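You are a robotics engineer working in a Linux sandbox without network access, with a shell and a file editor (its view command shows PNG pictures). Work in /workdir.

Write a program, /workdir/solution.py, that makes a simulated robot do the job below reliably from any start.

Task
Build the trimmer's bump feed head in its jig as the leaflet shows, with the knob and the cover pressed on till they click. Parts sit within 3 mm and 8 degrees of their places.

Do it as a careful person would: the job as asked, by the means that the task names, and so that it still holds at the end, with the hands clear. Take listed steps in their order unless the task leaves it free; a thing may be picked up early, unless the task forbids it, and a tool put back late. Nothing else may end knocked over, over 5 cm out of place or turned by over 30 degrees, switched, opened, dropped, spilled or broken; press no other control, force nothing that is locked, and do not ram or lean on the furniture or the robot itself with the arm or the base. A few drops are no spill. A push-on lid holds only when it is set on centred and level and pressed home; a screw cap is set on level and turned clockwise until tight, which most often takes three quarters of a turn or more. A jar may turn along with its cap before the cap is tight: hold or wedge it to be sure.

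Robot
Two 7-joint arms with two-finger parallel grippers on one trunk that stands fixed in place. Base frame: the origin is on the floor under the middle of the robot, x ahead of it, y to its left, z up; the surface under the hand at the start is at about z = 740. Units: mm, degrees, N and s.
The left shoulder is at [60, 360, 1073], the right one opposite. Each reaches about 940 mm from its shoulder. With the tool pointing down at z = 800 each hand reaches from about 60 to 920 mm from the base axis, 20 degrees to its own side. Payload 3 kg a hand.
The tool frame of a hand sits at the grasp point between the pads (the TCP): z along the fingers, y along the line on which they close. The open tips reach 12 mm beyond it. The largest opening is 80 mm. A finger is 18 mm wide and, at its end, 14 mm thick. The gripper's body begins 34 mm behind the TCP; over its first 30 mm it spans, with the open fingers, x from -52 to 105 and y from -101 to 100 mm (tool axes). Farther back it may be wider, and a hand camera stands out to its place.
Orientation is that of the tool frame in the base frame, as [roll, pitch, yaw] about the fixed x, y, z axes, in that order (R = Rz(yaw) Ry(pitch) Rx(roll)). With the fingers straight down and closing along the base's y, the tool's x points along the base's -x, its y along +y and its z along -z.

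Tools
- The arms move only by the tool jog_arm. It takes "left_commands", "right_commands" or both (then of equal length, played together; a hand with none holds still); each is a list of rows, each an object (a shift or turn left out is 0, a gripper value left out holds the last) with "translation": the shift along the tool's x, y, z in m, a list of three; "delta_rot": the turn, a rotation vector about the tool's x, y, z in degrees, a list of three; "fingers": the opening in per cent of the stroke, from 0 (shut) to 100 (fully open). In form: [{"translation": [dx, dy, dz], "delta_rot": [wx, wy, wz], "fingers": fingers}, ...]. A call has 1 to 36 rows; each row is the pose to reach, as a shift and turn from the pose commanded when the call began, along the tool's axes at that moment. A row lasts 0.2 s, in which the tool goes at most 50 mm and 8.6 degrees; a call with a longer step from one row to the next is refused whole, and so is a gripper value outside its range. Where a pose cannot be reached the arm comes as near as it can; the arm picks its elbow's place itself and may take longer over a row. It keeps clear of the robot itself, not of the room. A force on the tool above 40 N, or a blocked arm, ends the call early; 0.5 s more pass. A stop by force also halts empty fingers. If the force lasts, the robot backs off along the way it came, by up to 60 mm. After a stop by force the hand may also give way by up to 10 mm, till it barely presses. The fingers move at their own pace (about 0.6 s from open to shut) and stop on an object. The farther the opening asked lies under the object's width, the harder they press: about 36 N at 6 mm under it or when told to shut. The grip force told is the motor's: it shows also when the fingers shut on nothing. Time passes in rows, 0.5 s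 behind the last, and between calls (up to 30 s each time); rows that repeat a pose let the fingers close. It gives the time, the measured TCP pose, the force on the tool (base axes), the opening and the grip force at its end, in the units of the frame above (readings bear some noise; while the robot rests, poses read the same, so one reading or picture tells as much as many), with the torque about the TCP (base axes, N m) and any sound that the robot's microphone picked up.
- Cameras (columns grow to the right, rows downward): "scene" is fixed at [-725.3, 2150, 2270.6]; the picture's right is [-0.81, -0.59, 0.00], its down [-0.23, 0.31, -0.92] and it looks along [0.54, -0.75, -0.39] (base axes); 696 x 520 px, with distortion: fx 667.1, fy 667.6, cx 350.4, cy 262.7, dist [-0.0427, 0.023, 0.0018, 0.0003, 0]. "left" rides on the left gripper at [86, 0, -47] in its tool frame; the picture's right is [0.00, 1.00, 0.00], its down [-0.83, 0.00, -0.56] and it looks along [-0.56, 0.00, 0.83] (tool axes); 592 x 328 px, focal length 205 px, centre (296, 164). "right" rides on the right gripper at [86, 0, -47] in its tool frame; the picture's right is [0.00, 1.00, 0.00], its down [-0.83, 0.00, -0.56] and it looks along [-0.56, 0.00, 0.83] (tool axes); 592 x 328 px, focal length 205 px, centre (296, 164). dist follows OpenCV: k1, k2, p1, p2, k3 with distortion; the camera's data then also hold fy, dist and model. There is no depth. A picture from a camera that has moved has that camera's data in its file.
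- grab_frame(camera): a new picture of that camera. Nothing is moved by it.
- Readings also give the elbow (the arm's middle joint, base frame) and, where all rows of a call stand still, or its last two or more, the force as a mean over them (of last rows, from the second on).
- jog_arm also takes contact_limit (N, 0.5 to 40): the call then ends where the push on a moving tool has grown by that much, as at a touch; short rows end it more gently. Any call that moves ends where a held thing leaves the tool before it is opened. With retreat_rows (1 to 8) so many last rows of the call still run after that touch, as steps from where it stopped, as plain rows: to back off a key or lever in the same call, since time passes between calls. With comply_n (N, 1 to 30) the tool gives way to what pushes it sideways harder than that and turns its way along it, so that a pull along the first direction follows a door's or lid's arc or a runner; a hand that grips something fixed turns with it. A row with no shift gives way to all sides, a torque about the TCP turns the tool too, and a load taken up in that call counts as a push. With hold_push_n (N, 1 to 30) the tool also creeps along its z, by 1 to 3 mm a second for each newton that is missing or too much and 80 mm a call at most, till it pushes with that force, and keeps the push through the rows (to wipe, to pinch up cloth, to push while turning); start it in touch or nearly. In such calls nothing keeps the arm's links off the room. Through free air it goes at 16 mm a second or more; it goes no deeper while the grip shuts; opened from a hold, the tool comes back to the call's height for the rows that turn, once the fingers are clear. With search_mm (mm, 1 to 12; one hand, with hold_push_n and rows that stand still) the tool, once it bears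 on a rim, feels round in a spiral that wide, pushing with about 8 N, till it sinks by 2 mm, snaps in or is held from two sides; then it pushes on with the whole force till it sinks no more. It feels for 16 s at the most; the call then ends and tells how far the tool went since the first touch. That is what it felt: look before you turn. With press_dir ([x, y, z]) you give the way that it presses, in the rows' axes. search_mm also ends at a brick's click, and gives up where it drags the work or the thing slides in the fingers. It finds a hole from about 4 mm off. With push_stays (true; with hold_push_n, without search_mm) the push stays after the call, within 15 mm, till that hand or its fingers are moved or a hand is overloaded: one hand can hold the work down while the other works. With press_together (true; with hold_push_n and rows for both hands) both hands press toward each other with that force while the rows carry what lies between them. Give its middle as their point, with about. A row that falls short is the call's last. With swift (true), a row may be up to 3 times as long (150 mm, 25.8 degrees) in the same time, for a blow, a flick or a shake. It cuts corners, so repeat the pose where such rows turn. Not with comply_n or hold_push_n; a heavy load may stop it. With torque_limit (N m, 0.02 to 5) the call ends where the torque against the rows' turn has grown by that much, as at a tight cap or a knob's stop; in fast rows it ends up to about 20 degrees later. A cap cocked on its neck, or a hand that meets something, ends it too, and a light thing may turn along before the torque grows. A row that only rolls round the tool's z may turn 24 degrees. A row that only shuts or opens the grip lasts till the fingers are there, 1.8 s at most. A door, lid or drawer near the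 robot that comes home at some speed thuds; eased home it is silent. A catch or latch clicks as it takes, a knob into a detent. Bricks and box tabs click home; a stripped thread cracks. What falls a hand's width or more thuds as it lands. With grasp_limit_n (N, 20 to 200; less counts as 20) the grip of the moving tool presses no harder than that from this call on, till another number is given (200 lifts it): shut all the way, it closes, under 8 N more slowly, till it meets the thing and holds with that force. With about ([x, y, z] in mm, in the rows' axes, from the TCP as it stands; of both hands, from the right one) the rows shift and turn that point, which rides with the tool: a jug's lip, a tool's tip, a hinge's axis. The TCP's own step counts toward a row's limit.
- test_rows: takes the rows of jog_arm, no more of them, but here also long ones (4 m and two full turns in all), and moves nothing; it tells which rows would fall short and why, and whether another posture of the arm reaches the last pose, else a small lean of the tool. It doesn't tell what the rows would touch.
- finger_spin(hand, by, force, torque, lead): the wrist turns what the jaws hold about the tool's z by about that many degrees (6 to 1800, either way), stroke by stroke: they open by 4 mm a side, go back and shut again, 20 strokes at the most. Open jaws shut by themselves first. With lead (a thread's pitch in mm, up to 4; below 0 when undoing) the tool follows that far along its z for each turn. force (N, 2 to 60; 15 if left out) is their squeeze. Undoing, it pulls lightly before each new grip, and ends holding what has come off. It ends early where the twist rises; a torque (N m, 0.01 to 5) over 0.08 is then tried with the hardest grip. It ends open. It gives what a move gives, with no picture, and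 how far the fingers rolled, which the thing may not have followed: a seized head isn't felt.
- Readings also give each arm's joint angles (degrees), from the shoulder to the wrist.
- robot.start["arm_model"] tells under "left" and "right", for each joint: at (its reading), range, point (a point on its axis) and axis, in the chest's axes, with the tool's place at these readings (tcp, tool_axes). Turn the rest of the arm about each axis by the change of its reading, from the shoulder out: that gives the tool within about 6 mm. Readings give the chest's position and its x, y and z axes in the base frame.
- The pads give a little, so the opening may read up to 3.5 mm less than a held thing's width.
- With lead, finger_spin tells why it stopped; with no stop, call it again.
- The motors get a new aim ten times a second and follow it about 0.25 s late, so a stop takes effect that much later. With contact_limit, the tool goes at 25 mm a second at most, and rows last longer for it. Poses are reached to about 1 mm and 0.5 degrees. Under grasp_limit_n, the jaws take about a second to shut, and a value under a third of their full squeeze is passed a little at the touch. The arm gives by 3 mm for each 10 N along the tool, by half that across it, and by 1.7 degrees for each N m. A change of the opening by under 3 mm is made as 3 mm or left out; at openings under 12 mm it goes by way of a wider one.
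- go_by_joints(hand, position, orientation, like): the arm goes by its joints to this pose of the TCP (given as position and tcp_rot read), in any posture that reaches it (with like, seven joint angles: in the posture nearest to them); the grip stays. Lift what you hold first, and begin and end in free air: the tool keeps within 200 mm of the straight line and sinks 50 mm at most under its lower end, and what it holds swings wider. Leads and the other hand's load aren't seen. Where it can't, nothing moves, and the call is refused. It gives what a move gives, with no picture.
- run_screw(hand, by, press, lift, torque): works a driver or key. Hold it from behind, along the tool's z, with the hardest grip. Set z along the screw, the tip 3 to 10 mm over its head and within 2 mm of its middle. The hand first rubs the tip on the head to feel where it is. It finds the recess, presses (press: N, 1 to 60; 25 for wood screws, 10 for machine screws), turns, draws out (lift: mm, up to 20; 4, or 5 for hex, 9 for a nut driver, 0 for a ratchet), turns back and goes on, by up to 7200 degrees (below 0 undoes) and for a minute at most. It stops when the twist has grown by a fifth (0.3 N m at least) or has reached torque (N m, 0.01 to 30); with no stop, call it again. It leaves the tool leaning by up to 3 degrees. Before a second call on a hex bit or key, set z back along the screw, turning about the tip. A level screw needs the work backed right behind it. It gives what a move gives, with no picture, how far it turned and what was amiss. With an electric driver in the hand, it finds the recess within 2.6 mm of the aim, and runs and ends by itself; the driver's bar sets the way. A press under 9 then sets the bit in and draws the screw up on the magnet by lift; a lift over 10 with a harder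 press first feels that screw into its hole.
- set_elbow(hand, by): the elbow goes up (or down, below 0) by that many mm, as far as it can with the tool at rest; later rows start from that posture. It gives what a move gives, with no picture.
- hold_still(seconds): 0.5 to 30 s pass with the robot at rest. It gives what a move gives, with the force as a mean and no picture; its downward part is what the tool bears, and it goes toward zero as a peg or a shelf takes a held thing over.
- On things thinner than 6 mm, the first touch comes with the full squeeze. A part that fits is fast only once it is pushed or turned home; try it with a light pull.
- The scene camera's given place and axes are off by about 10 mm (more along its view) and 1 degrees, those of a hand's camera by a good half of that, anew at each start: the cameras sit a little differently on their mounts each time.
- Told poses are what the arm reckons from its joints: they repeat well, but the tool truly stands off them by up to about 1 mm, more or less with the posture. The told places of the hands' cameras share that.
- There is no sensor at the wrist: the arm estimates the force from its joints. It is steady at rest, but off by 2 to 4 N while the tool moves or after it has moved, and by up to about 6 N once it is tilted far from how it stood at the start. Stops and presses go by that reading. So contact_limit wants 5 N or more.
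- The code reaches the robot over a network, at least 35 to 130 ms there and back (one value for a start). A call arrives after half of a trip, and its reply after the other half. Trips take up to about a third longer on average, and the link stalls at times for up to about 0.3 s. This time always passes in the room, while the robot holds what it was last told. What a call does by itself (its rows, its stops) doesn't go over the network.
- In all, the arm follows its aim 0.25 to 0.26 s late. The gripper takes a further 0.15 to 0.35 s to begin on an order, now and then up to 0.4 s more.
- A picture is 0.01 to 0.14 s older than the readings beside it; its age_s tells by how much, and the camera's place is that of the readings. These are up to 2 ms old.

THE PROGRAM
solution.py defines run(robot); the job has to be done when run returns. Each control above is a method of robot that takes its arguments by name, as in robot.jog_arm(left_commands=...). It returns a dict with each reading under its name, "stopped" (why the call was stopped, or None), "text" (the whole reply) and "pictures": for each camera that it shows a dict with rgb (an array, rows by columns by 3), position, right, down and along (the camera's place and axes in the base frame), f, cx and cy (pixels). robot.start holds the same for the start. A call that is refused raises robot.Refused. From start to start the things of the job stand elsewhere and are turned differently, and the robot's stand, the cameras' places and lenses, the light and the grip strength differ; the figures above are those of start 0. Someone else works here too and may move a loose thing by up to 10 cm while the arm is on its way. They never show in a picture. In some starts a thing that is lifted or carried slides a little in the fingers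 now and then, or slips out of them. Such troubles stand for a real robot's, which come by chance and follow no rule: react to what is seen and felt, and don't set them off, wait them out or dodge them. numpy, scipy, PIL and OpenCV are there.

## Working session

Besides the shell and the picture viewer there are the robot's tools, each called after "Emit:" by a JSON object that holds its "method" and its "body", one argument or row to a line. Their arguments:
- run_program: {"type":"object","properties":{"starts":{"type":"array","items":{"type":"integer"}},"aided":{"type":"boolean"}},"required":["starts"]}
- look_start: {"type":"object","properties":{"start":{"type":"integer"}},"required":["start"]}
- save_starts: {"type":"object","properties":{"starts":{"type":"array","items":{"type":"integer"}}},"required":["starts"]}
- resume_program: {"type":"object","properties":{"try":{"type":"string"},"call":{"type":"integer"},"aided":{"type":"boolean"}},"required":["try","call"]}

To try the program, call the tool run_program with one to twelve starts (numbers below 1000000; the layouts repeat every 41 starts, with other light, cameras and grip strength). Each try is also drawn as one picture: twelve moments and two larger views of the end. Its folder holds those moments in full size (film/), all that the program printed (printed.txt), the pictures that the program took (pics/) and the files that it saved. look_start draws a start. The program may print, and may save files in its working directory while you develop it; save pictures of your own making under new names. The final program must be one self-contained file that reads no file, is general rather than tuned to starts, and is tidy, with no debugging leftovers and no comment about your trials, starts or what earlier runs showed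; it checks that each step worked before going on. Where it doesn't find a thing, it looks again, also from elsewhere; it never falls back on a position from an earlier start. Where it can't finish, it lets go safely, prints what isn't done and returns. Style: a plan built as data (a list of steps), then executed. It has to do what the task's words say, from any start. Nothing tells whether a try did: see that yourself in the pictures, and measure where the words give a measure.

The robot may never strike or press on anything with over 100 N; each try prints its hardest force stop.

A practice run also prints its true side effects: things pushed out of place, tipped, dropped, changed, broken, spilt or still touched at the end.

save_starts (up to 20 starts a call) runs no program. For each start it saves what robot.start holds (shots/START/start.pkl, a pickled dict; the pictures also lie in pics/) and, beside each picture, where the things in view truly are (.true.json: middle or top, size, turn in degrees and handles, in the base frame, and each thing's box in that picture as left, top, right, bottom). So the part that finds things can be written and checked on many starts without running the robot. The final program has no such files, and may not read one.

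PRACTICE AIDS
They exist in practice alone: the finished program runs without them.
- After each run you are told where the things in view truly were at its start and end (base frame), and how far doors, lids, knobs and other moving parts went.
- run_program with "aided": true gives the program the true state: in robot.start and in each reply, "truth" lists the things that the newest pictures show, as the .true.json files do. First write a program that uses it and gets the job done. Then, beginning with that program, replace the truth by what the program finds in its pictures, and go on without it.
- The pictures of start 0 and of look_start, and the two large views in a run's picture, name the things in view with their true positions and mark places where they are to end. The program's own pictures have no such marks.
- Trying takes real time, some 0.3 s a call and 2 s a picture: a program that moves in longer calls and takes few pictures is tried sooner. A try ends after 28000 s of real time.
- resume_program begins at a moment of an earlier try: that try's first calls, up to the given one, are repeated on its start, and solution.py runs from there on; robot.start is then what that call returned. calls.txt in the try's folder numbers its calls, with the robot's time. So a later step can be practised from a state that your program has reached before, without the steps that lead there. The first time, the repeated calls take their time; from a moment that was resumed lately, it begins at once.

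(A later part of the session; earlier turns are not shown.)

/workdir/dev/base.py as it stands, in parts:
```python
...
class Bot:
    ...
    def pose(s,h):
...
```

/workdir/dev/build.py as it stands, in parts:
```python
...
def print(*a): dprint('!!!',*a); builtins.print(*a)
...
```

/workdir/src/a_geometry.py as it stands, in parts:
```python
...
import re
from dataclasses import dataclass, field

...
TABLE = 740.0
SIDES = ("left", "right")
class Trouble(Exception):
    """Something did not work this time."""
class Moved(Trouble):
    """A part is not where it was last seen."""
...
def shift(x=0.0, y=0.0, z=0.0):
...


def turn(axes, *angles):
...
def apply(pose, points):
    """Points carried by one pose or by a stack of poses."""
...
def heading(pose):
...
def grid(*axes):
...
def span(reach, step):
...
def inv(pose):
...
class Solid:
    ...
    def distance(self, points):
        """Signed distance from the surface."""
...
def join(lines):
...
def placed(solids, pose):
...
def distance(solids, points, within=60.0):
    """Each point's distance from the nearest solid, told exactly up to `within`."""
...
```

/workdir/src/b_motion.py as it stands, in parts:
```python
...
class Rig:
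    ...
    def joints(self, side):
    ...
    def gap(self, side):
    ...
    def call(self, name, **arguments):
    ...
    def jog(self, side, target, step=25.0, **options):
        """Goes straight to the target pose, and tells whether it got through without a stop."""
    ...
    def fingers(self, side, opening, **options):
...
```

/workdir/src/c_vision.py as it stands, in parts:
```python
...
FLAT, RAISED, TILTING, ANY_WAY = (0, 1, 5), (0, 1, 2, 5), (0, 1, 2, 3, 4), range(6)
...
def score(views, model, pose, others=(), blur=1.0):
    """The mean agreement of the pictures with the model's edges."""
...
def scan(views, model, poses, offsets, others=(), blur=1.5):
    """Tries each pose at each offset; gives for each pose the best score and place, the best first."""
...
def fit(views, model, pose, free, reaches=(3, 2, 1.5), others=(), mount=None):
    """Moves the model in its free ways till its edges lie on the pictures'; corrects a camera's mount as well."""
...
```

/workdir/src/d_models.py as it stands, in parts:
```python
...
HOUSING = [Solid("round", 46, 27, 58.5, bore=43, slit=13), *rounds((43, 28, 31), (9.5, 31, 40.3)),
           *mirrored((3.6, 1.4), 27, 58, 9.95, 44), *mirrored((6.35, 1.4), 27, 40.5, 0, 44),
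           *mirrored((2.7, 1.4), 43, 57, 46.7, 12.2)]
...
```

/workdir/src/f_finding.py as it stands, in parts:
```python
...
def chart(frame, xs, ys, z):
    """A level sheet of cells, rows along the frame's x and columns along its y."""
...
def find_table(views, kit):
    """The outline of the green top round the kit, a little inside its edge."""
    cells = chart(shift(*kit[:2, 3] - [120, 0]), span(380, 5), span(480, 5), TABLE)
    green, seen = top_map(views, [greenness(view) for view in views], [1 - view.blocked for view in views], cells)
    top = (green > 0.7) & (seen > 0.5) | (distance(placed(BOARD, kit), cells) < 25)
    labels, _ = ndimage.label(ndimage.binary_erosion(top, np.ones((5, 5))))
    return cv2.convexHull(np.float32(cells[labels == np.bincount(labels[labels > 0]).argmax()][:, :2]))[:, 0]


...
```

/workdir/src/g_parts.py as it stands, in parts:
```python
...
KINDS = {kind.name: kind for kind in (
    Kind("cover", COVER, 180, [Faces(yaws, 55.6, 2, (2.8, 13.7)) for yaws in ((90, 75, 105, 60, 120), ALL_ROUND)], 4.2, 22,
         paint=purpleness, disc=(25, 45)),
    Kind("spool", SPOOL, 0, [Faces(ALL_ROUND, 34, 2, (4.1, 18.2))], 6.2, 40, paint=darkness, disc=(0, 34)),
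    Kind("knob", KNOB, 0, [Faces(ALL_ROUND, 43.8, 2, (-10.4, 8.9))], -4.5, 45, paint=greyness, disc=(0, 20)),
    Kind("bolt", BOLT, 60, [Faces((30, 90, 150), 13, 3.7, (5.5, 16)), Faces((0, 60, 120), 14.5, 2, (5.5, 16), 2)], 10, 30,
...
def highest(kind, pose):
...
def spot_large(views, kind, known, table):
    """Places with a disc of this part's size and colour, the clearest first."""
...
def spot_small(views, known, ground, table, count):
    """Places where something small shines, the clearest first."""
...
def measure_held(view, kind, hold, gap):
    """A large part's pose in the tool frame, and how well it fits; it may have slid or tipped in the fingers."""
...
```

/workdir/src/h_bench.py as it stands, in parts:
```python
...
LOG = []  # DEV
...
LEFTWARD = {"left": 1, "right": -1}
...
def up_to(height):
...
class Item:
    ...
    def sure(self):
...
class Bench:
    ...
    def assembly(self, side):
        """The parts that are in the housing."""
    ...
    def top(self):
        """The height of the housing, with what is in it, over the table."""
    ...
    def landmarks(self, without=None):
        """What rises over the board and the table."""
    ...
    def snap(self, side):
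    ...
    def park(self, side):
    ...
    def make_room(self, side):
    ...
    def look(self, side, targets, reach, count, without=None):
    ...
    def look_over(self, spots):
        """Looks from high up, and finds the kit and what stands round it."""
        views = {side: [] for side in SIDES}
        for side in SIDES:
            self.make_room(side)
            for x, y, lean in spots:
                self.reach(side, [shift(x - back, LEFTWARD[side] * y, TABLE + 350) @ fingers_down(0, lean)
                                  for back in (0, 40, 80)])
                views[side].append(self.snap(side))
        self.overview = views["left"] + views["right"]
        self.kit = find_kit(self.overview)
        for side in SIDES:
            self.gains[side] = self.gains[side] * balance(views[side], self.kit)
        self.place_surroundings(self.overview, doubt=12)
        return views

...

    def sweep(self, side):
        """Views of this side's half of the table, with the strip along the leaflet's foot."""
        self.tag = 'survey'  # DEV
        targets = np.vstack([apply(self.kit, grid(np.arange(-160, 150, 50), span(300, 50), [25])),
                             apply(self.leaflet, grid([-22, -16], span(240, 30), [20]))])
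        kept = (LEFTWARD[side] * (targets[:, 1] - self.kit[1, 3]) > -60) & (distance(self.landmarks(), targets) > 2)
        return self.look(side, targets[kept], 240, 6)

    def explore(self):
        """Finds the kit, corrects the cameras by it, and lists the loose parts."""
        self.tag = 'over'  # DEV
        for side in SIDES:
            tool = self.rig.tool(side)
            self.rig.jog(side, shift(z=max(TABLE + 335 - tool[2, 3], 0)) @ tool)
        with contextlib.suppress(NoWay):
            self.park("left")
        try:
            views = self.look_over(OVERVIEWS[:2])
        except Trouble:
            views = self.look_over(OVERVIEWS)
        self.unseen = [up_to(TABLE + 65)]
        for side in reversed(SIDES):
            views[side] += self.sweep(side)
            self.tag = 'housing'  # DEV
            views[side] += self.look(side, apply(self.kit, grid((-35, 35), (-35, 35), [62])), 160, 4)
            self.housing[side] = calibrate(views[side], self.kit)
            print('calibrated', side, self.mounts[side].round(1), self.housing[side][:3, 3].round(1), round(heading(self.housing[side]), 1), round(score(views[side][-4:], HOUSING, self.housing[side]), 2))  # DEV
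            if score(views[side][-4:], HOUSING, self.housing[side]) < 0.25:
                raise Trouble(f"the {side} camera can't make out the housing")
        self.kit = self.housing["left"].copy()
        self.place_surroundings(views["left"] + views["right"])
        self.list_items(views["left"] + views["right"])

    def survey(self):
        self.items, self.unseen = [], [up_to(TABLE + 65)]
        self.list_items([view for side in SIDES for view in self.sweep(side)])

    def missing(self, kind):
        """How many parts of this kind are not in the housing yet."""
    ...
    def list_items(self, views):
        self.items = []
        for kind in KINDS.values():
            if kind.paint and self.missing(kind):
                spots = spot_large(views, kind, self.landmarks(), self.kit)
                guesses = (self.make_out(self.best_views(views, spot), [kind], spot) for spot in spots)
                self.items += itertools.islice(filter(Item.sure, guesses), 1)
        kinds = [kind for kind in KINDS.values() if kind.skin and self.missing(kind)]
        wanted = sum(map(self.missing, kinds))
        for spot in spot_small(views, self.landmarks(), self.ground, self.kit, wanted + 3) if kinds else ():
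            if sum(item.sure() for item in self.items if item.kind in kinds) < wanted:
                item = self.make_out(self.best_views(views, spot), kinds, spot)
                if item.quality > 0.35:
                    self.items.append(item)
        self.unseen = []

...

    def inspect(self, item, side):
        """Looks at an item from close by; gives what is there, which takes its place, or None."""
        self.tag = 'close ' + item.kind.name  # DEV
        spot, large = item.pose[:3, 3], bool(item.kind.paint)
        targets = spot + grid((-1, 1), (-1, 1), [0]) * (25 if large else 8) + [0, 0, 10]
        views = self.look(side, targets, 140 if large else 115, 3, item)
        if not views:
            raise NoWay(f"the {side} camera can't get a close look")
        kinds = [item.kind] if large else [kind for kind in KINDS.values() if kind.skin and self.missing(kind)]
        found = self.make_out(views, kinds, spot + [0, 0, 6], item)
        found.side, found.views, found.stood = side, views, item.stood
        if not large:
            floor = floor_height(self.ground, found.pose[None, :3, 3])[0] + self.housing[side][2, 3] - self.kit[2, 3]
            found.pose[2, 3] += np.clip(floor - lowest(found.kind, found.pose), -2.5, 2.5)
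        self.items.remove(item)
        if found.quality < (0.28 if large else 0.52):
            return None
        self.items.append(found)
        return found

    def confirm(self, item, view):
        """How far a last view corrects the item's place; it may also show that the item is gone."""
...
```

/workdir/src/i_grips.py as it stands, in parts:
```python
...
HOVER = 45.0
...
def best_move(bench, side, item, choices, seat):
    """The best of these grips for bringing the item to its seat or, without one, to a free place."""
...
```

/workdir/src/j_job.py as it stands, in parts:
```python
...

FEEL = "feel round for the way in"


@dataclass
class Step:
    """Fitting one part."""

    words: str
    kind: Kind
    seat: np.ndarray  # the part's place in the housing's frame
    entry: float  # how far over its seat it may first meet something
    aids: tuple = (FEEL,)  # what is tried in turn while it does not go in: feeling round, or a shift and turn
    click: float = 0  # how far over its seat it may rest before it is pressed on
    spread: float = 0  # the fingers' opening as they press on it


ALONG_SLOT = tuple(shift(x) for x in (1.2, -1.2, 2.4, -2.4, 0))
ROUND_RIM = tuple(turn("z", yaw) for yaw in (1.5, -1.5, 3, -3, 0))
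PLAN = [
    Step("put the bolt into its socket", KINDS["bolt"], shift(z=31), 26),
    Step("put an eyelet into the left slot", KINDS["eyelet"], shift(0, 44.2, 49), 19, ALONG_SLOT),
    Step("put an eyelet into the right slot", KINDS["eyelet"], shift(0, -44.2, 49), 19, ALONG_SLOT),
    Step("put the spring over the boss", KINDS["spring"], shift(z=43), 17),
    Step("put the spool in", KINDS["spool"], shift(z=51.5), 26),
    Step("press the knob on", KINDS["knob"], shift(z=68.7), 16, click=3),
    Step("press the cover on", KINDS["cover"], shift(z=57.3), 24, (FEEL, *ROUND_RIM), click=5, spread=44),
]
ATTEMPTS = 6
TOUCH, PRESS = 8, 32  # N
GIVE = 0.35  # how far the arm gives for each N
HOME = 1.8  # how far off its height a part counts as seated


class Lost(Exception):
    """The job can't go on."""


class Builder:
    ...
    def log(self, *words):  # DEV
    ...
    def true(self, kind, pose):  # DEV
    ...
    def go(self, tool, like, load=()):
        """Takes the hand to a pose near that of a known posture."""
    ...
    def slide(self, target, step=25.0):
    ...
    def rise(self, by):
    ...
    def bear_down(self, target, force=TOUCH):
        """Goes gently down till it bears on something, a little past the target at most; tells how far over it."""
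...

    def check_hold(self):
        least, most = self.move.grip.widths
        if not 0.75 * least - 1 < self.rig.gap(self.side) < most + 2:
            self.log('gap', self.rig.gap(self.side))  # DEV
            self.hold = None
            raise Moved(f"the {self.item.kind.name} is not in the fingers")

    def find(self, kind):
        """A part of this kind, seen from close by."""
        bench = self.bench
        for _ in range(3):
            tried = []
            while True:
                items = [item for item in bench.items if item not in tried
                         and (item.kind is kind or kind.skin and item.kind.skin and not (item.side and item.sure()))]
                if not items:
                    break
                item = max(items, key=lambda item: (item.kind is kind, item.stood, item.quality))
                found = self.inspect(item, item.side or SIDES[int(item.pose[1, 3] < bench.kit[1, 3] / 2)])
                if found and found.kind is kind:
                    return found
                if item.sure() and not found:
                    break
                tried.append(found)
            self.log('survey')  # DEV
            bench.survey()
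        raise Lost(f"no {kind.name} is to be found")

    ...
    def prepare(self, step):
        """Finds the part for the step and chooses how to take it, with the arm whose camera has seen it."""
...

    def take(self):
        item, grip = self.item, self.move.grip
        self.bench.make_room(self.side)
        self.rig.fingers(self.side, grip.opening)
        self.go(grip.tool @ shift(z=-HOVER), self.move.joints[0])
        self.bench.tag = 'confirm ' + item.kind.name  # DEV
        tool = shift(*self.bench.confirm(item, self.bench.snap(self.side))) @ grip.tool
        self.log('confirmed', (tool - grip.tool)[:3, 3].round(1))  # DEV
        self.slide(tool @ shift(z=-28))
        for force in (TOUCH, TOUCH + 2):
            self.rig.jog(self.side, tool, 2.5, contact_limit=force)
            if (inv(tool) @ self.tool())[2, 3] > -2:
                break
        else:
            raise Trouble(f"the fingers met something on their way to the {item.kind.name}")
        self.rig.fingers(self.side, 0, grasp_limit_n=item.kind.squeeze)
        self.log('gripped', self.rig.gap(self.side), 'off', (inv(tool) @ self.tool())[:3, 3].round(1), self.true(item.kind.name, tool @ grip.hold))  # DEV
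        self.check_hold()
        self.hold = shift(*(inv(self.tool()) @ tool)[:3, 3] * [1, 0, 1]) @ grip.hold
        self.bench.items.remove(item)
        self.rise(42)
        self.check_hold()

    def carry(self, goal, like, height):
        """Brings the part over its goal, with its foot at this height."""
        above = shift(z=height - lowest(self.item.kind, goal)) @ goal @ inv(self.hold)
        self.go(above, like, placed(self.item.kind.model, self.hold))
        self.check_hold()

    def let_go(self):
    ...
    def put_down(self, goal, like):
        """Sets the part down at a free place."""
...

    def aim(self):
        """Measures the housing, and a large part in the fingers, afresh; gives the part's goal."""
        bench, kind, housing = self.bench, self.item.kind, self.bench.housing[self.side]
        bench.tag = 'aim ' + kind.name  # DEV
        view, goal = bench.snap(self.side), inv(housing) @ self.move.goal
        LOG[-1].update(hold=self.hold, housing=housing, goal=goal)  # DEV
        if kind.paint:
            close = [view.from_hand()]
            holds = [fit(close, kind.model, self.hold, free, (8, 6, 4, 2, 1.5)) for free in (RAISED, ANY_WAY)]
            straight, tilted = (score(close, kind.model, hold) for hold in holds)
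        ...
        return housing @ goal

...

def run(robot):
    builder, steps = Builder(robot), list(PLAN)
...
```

View /workdir/pics/show.png

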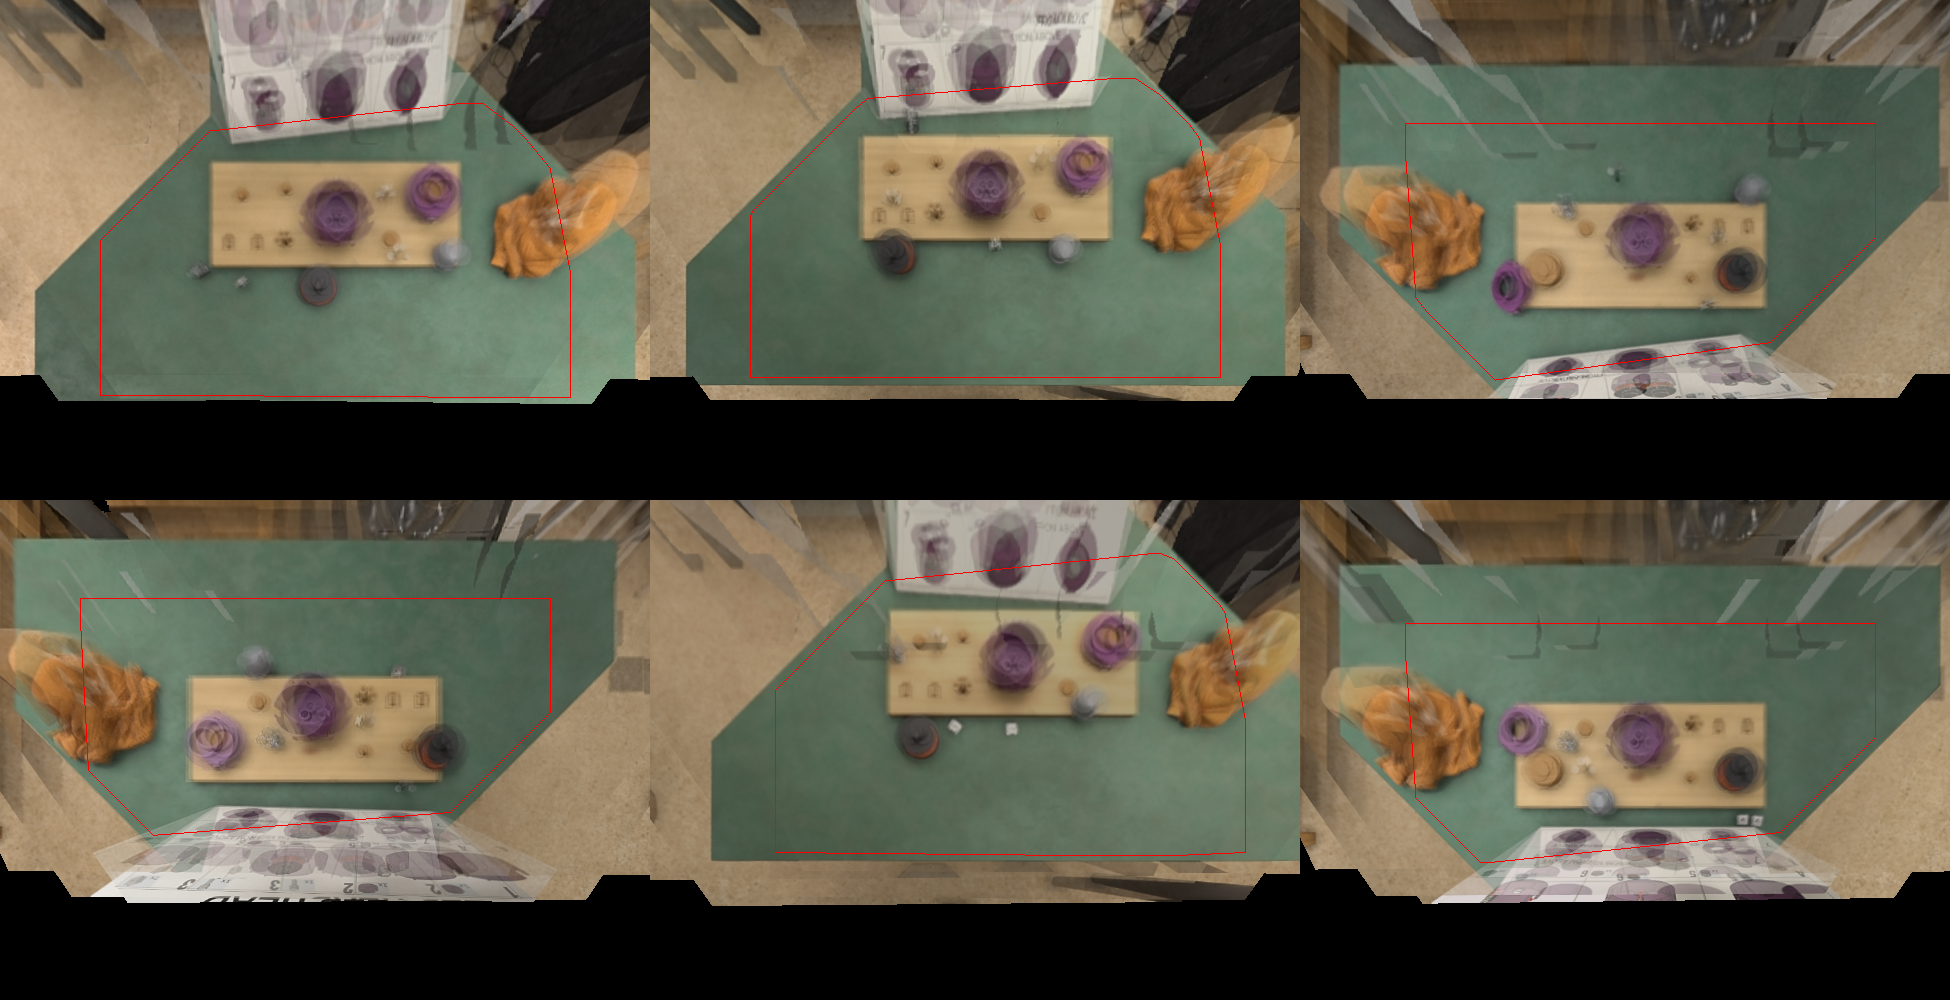

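```bash
cd /workdir/src; python3 - <<'E'
s=open('f_finding.py').read()
s=s.replace("chart(shift(*kit[:2, 3] - [120, 0]), span(380, 5), span(480, 5), TABLE)","chart(kit @ shift(-70), span(330, 5), span(520, 5), 0)")
open('f_finding.py','w').write(s)
s=open('h_bench.py').read()
a=s.index('    def sweep('); b=s.index('    def explore(')
s=s[:a]+'''    def sweep(self, side, wide=False):
        """Views of this side's half of the table, with the strip along the leaflet's foot."""
        self.tag = 'survey'  # DEV
        area = grid(np.arange(-335 if wide else -160, 150, 50), span(450 if wide else 300, 50), [25])
        targets = np.vstack([apply(self.kit, area), apply(self.leaflet, grid([-22, -16], span(240, 30), [20]))])
        kept = (LEFTWARD[side] * (targets[:, 1] - self.kit[1, 3]) > -60) & (distance(self.landmarks(), targets) > 2)
        return self.look(side, targets[kept], 240, 10 if wide else 6)

'''+s[b:]
s=s.replace('''    def survey(self):
        self.items, self.unseen = [], [up_to(TABLE + 65)]
        self.list_items([view for side in SIDES for view in self.sweep(side)])
''','''    def survey(self, wide=False):
        self.items, self.unseen = [], [up_to(TABLE + 65)]
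        self.list_items([view for side in SIDES for view in self.sweep(side, wide)])
''')
s=s.replace('''        self.items = []
        for kind in KINDS.values():
            if kind.paint and self.missing(kind):
                spots = spot_large(views, kind, self.landmarks(), self.kit)''','''        self.items, table = [], find_table(views + self.overview, self.kit)
        for kind in KINDS.values():
            if kind.paint and self.missing(kind):
                spots = spot_large(views, kind, self.landmarks(), table)''')
s=s.replace("spot_small(views, self.landmarks(), self.ground, self.kit, wanted + 3)","spot_small(views, self.landmarks(), self.ground, table, wanted + 3)")
open('h_bench.py','w').write(s)

s=open('j_job.py').read()
a=s.index('FEEL = '); b=s.index('class Lost')
s=s[:a]+'''FEEL = "feel round for the way in"
ALONG_SLOT = tuple(shift(x) for x in (1.2, -1.2, 2.4, -2.4))
ROUND_RIM = tuple(turn("z", yaw) for yaw in (1.3, -1.3, 2.6, -2.6))


@dataclass
class Step:
    """Fitting one part."""

    words: str
    kind: Kind
    seat: np.ndarray  # the part's place in the housing's frame
    entry: float  # how far over its seat it may first meet something,
    inside: float  # and how far over it it is surely on its way home
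    aids: tuple = (FEEL,)  # what is tried in turn while it does not go in: feeling round, or a shift or turn
    click: bool = False
    onto_last: bool = False  # whether it is centred on the part before it
    spread: float = 0  # the fingers' opening as they press on it


PLAN = [
    Step("put the bolt into its socket", KINDS["bolt"], shift(z=31), 26, 8),
    Step("put an eyelet into the left slot", KINDS["eyelet"], shift(0, 44.2, 49), 19, 12, ALONG_SLOT),
    Step("put an eyelet into the right slot", KINDS["eyelet"], shift(0, -44.2, 49), 19, 12, ALONG_SLOT),
    Step("put the spring over the boss", KINDS["spring"], shift(z=43), 17, 6),
    Step("put the spool in", KINDS["spool"], shift(z=51.5), 26, 6),
    Step("press the knob on", KINDS["knob"], shift(z=68.7), 16, 5, click=True, onto_last=True),
    Step("press the cover on", KINDS["cover"], shift(z=57.6), 24, 8, (FEEL, *ROUND_RIM), click=True, spread=44),
]
ATTEMPTS = 6
TOUCH, PRESS = 8, 32  # N
GIVE = 0.35  # how far the arm gives for each N
HOME = 2.2  # how far off its height a part counts as seated


'''+s[b:]
a=s.index('    def check_hold('); b=s.index('    def inspect(self')
s=s[:a]+'''    def holding(self):
        least, most = self.move.grip.widths
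        return 0.75 * least - 1 < self.rig.gap(self.side) < most + 2

    def check_hold(self):
        if not self.holding():
            self.log('gap', self.rig.gap(self.side))  # DEV
            raise Moved(f"the {self.item.kind.name} is not in the fingers")

    def find(self, kind):
        """A part of this kind, seen from close by. Where none is, the table is looked over again, ever more widely."""
        bench = self.bench
        for wide in (False, True, True, None):
            tried = []
            while items := [item for item in bench.items if item not in tried and (
                    item.kind is kind or kind.skin and item.kind.skin and not (item.side and item.sure()))]:
                item = max(items, key=lambda item: (item.kind is kind, item.stood, item.quality))
                found = self.inspect(item, item.side or SIDES[int(item.pose[1, 3] < bench.kit[1, 3] / 2)])
                if found and found.kind is kind:
                    return found
                if item.sure() and not found:
                    break
                tried.append(found)
            if wide is not None:
                self.log('survey', wide)  # DEV
                bench.survey(wide)
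        raise Lost(f"no {kind.name} is to be found")

'''+s[b:]
a=s.index('    def take(self'); b=s.index('    def carry(self')
s=s[:a]+'''    def grasp(self, tool):
        """Goes in gently along the fingers to the tool pose, and shuts them on the part."""
        for force in (TOUCH, TOUCH + 2):
            self.rig.jog(self.side, tool, 2.5, contact_limit=force)
            if (inv(tool) @ self.tool())[2, 3] > -2:
                break
        else:
            raise Trouble(f"the fingers met something on their way to the {self.item.kind.name}")
        self.rig.fingers(self.side, 0, grasp_limit_n=self.item.kind.squeeze)
        self.log('gripped', self.rig.gap(self.side), 'off', (inv(tool) @ self.tool())[:3, 3].round(1), self.true(self.item.kind.name, tool @ self.move.grip.hold))  # DEV
        self.check_hold()
        self.hold = shift(*(inv(self.tool()) @ tool)[:3, 3] * [1, 0, 1]) @ self.move.grip.hold

    def take(self):
        item, grip = self.item, self.move.grip
        self.bench.make_room(self.side)
        self.rig.fingers(self.side, grip.opening)
        self.go(grip.tool @ shift(z=-HOVER), self.move.joints[0])
        self.bench.tag = 'confirm ' + item.kind.name  # DEV
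        tool = shift(*self.bench.confirm(item, self.bench.snap(self.side))) @ grip.tool
        self.slide(tool @ shift(z=-28))
        self.grasp(tool)
        self.bench.items.remove(item)
        self.rise(42)
        self.check_hold()

'''+s[b:]
a=s.index('    def aim(self'); b=s.index('def run(robot)')
s=s[:a]+'''    def aim(self, step):
        """Measures the housing, and a large part in the fingers, afresh; gives the part's goal."""
        bench, kind, housing = self.bench, step.kind, self.bench.housing[self.side]
        bench.tag = 'aim ' + kind.name  # DEV
        view, seat = bench.snap(self.side), inv(housing) @ self.move.goal
        LOG[-1].update(hold=self.hold, housing=housing, goal=seat)  # DEV
        self.check_hold()
        if kind.paint:
            quality, hold = measure_held(view, kind, self.hold, self.rig.gap(self.side))
            self.log('in hand', (hold - self.hold)[:3, 3].round(1), Rotation.from_matrix((hold @ inv(self.hold))[:3, :3]).as_rotvec(degrees=True).round(1), round(quality, 2), self.true(kind.name, self.tool() @ hold))  # DEV
            if quality < 0.2:
                raise Trouble(f"the {kind.name} does not sit right in the fingers")
            self.hold = hold
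        held = placed(kind.model, view.tool @ self.hold)
        others = held + bench.assembly(self.side)
        housing = fit([view], HOUSING, housing, FLAT, (5, 3, 2, 1.5), others)
        self.log('housing', (housing - bench.housing[self.side])[:3, 3].round(1), round(heading(housing @ inv(bench.housing[self.side])), 1), round(score([view], HOUSING, housing, others), 2), self.true('housing', housing @ shift(z=35.9)))  # DEV
        if score([view], HOUSING, housing, others) < 0.2:
            raise Trouble("the housing is not where it was")
        bench.housing[self.side], self.move.goal = housing, housing @ seat
        if not step.onto_last:
            return housing @ seat
        last, place = bench.fitted[-1]
        others = held + placed(HOUSING, housing)
        _, found = scan([view], last.model, [housing @ place], grid(span(4, 1), span(4, 1), [0]), others, 1.0)[0]
        found = fit([view], last.model, found, (0, 1), (2, 1.5), others)
        return shift(*(found - housing @ place)[:2, 3]) @ housing @ seat

    def guide_in(self, step, goal):
        """Lowers the part towards its seat, with the step's aids where it sticks; tells how far over it it ends."""
        def sink(pose):
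            over = self.bear_down(pose @ inv(self.hold))
            self.log('   sunk', round(over, 1), 'off', (inv(pose) @ self.tool() @ self.hold)[:2, 3].round(1), self.true(step.kind.name, self.tool() @ self.hold))  # DEV
            self.check_hold()
            return over

        self.slide(shift(z=step.entry + 9) @ goal @ inv(self.hold), 12)
        over = sink(goal)
        for aid in step.aids:
            if aid is FEEL and over > (step.inside if step.click else HOME):
                self.rig.call("jog_arm", **{self.side + "_commands": [{}] * 3}, hold_push_n=10, search_mm=4,
                              press_dir=(-self.tool()[2, :3]).tolist())
                self.log('   felt', str(self.rig.state['stopped'])[:100])  # DEV
                over = sink(shift(*(self.tool() @ self.hold - goal)[:2, 3]) @ goal)
            elif aid is not FEEL and over > step.inside:
                self.rise(4)
                self.slide(shift(z=over + 3) @ goal @ aid @ inv(self.hold))
                over = sink(goal @ aid)
        return over

    def press(self, step, goal, force):
        """Presses on the part with the fingertips, and tells how far over its seat it then is."""
        tool = goal @ inv(self.move.grip.hold)
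        edge = tool[:3, :3] @ [9 * np.clip(-12 * tool[2, 0], -1, 1), 0, 12]
        tool[:3, 3] = [*goal[:2, 3], highest(step.kind, goal)] - edge
        self.rig.fingers(self.side, step.spread)
        self.slide(shift(z=16) @ tool)
        over = self.bear_down(tool, force)
        if over > HOME:
            over = self.bear_down(tool, max(force, 2 * TOUCH))
        self.log('pressed', round(over, 1), self.true(step.kind.name, goal))  # DEV
        self.rise(HOVER)
        return over

    def fit_in(self, step):
        """Brings the part into its seat, lets go and feels that it is home; takes it again where it is not."""
        for tries_left in (2, 1, 0):
            self.carry(self.move.goal, self.move.joints[1], TABLE + self.bench.top() + 20)
            goal, clicks = self.aim(step), self.rig.clicks
            over = self.guide_in(step, goal)
            if step.click and over < step.inside and self.rig.clicks == clicks:
                over = self.bear_down(shift(z=-over) @ self.tool(), PRESS)
                self.log('pushed', round(over, 1), self.rig.clicks - clicks, self.true(step.kind.name, goal))  # DEV
            if self.rig.clicks > clicks or over < (HOME if step.click else step.inside):
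                self.let_go()
                over = self.press(step, goal, PRESS if step.click and self.rig.clicks == clicks else TOUCH)
                if step.click and self.rig.clicks > clicks or abs(over) < HOME and not step.click:
                    self.bench.fitted.append((step.kind, inv(self.bench.housing[self.side]) @ goal))
                    return
                if over < -2 * HOME:
                    raise Moved(f"the {step.kind.name} is not in its seat")
                tool = shift(z=over) @ goal @ inv(self.move.grip.hold)
                self.rig.fingers(self.side, self.move.grip.opening)
                self.slide(tool @ shift(z=-28))
                self.grasp(tool)
            self.log('again', round(over, 1))  # DEV
            self.rise(step.entry + 12 - over)
        raise Trouble(f"the {step.kind.name} does not go in")

    def recover(self):
        """Gets the hand out into free air, and a part that it holds down on a free place; tells if one got lost."""
        lost = self.hold is not None and not self.holding()
        if lost:
            self.hold = None
        if self.hold is not None:
            self.rig.jog(self.side, shift(z=max(TABLE + 130 - self.tool()[2, 3], 0)) @ self.tool(), 10)
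            grip = replace(self.move.grip, tool=self.tool(), hold=self.hold)
            move = best_move(self.bench, self.side, self.item, [grip], None)
            if not move.side:
                raise Trouble(f"there is no place to put the {self.item.kind.name} down")
            self.put_down(move.goal, move.joints[1])
        elif self.side:
            self.rig.fingers(self.side, max(self.move.grip.opening, self.rig.gap(self.side)))
            if self.tool()[2, 3] < TABLE + 60 + self.bench.top():
                self.rig.jog(self.side, self.tool() @ shift(z=-HOVER), 10)
        return lost

    def do(self, step):
        failed = False
        for _ in range(ATTEMPTS):
            try:
                if failed and (self.recover() or isinstance(failed, Moved)):
                    self.bench.survey()
                failed = False
                self.prepare(step)
                self.take()
                if self.move.fitting:
                    return self.fit_in(step)
                self.put_down(self.move.goal, self.move.joints[1])
            except Trouble as trouble:
                print(f"To {step.words}, it tries again: {trouble}.")
                failed = trouble
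        raise Lost("it did not work in any attempt")


'''+s[b:]
s=s.replace("ATTEMPTS = 6","ATTEMPTS = 9")
s=s.replace('''    for side in SIDES:
        builder.bench.park(side)
''','''    with contextlib.suppress(Trouble):
        if steps:
            builder.recover()
    for side in SIDES:
        with contextlib.suppress(Trouble):
            builder.bench.park(side)
''')
s=s.replace("        for tries_left in (2, 1, 0):","        for _ in range(3):")
open('j_job.py','w').write(s)
s=open('a_geometry.py').read()
s=s.replace("import dataclass, field","import dataclass, field, replace")
open('a_geometry.py','w').write(s)
E
cd ..; python3 dev/build.py dev
cat > dev/rep.py <<'E'
import sys,glob,re
for d in sorted(glob.glob(f'/workdir/runs/{sys.argv[1]}_*'),key=lambda d:int(d.split('start')[1])):
    out=[]; s=int(d.split('start')[1])
    try: L=open(d+'/log.txt').read().splitlines()
    except OSError: print(d,'no log'); continue
    for l in L:
        w=re.sub(r'^\[\d+ t\d+\] +','',l).split()
        if not w: continue
        if w[0]=='=====': out.append('|')
        elif w[0]=='prepared': out.append(f"{w[1][:3]}:{w[2][0]}{'' if w[3]=='fit' else 'S'}{'' if float(w[4])<6 else '('+w[4]+')'}")
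        elif w[0]=='sunk': out.append(f'{float(w[1]):.0f}' if abs(float(w[1]))>1.5 else '.')
        elif w[0]=='felt': out.append('F')
        elif w[0]=='pushed': out.append('c' if w[2]!='0' else 'NOCLICK'+w[1])
        elif w[0]=='pressed' and abs(float(w[1]))>1.4: out.append('P'+w[1])
        elif w[0]=='again': out.append('AGAIN')
        elif w[0]=='survey': out.append('SURVEY'+w[1][0])
        elif w[0]=='!!!': out.append('<'+l.split(': ',1)[-1][:70]+'>')
        elif w[0]=='STOPPED': out.append('STOP:'+l.split(': ',1)[-1][:28])
        elif w[0]=='HEARD' and 'snap' not in l: out.append(l.split('heard: ')[1][:-2].upper())
        elif w[0]=='Traceback': out.append('CRASH')
    print(s,f'({s%41})',' '.join(out),L[-1])
E
```

```text
1814 lines
```

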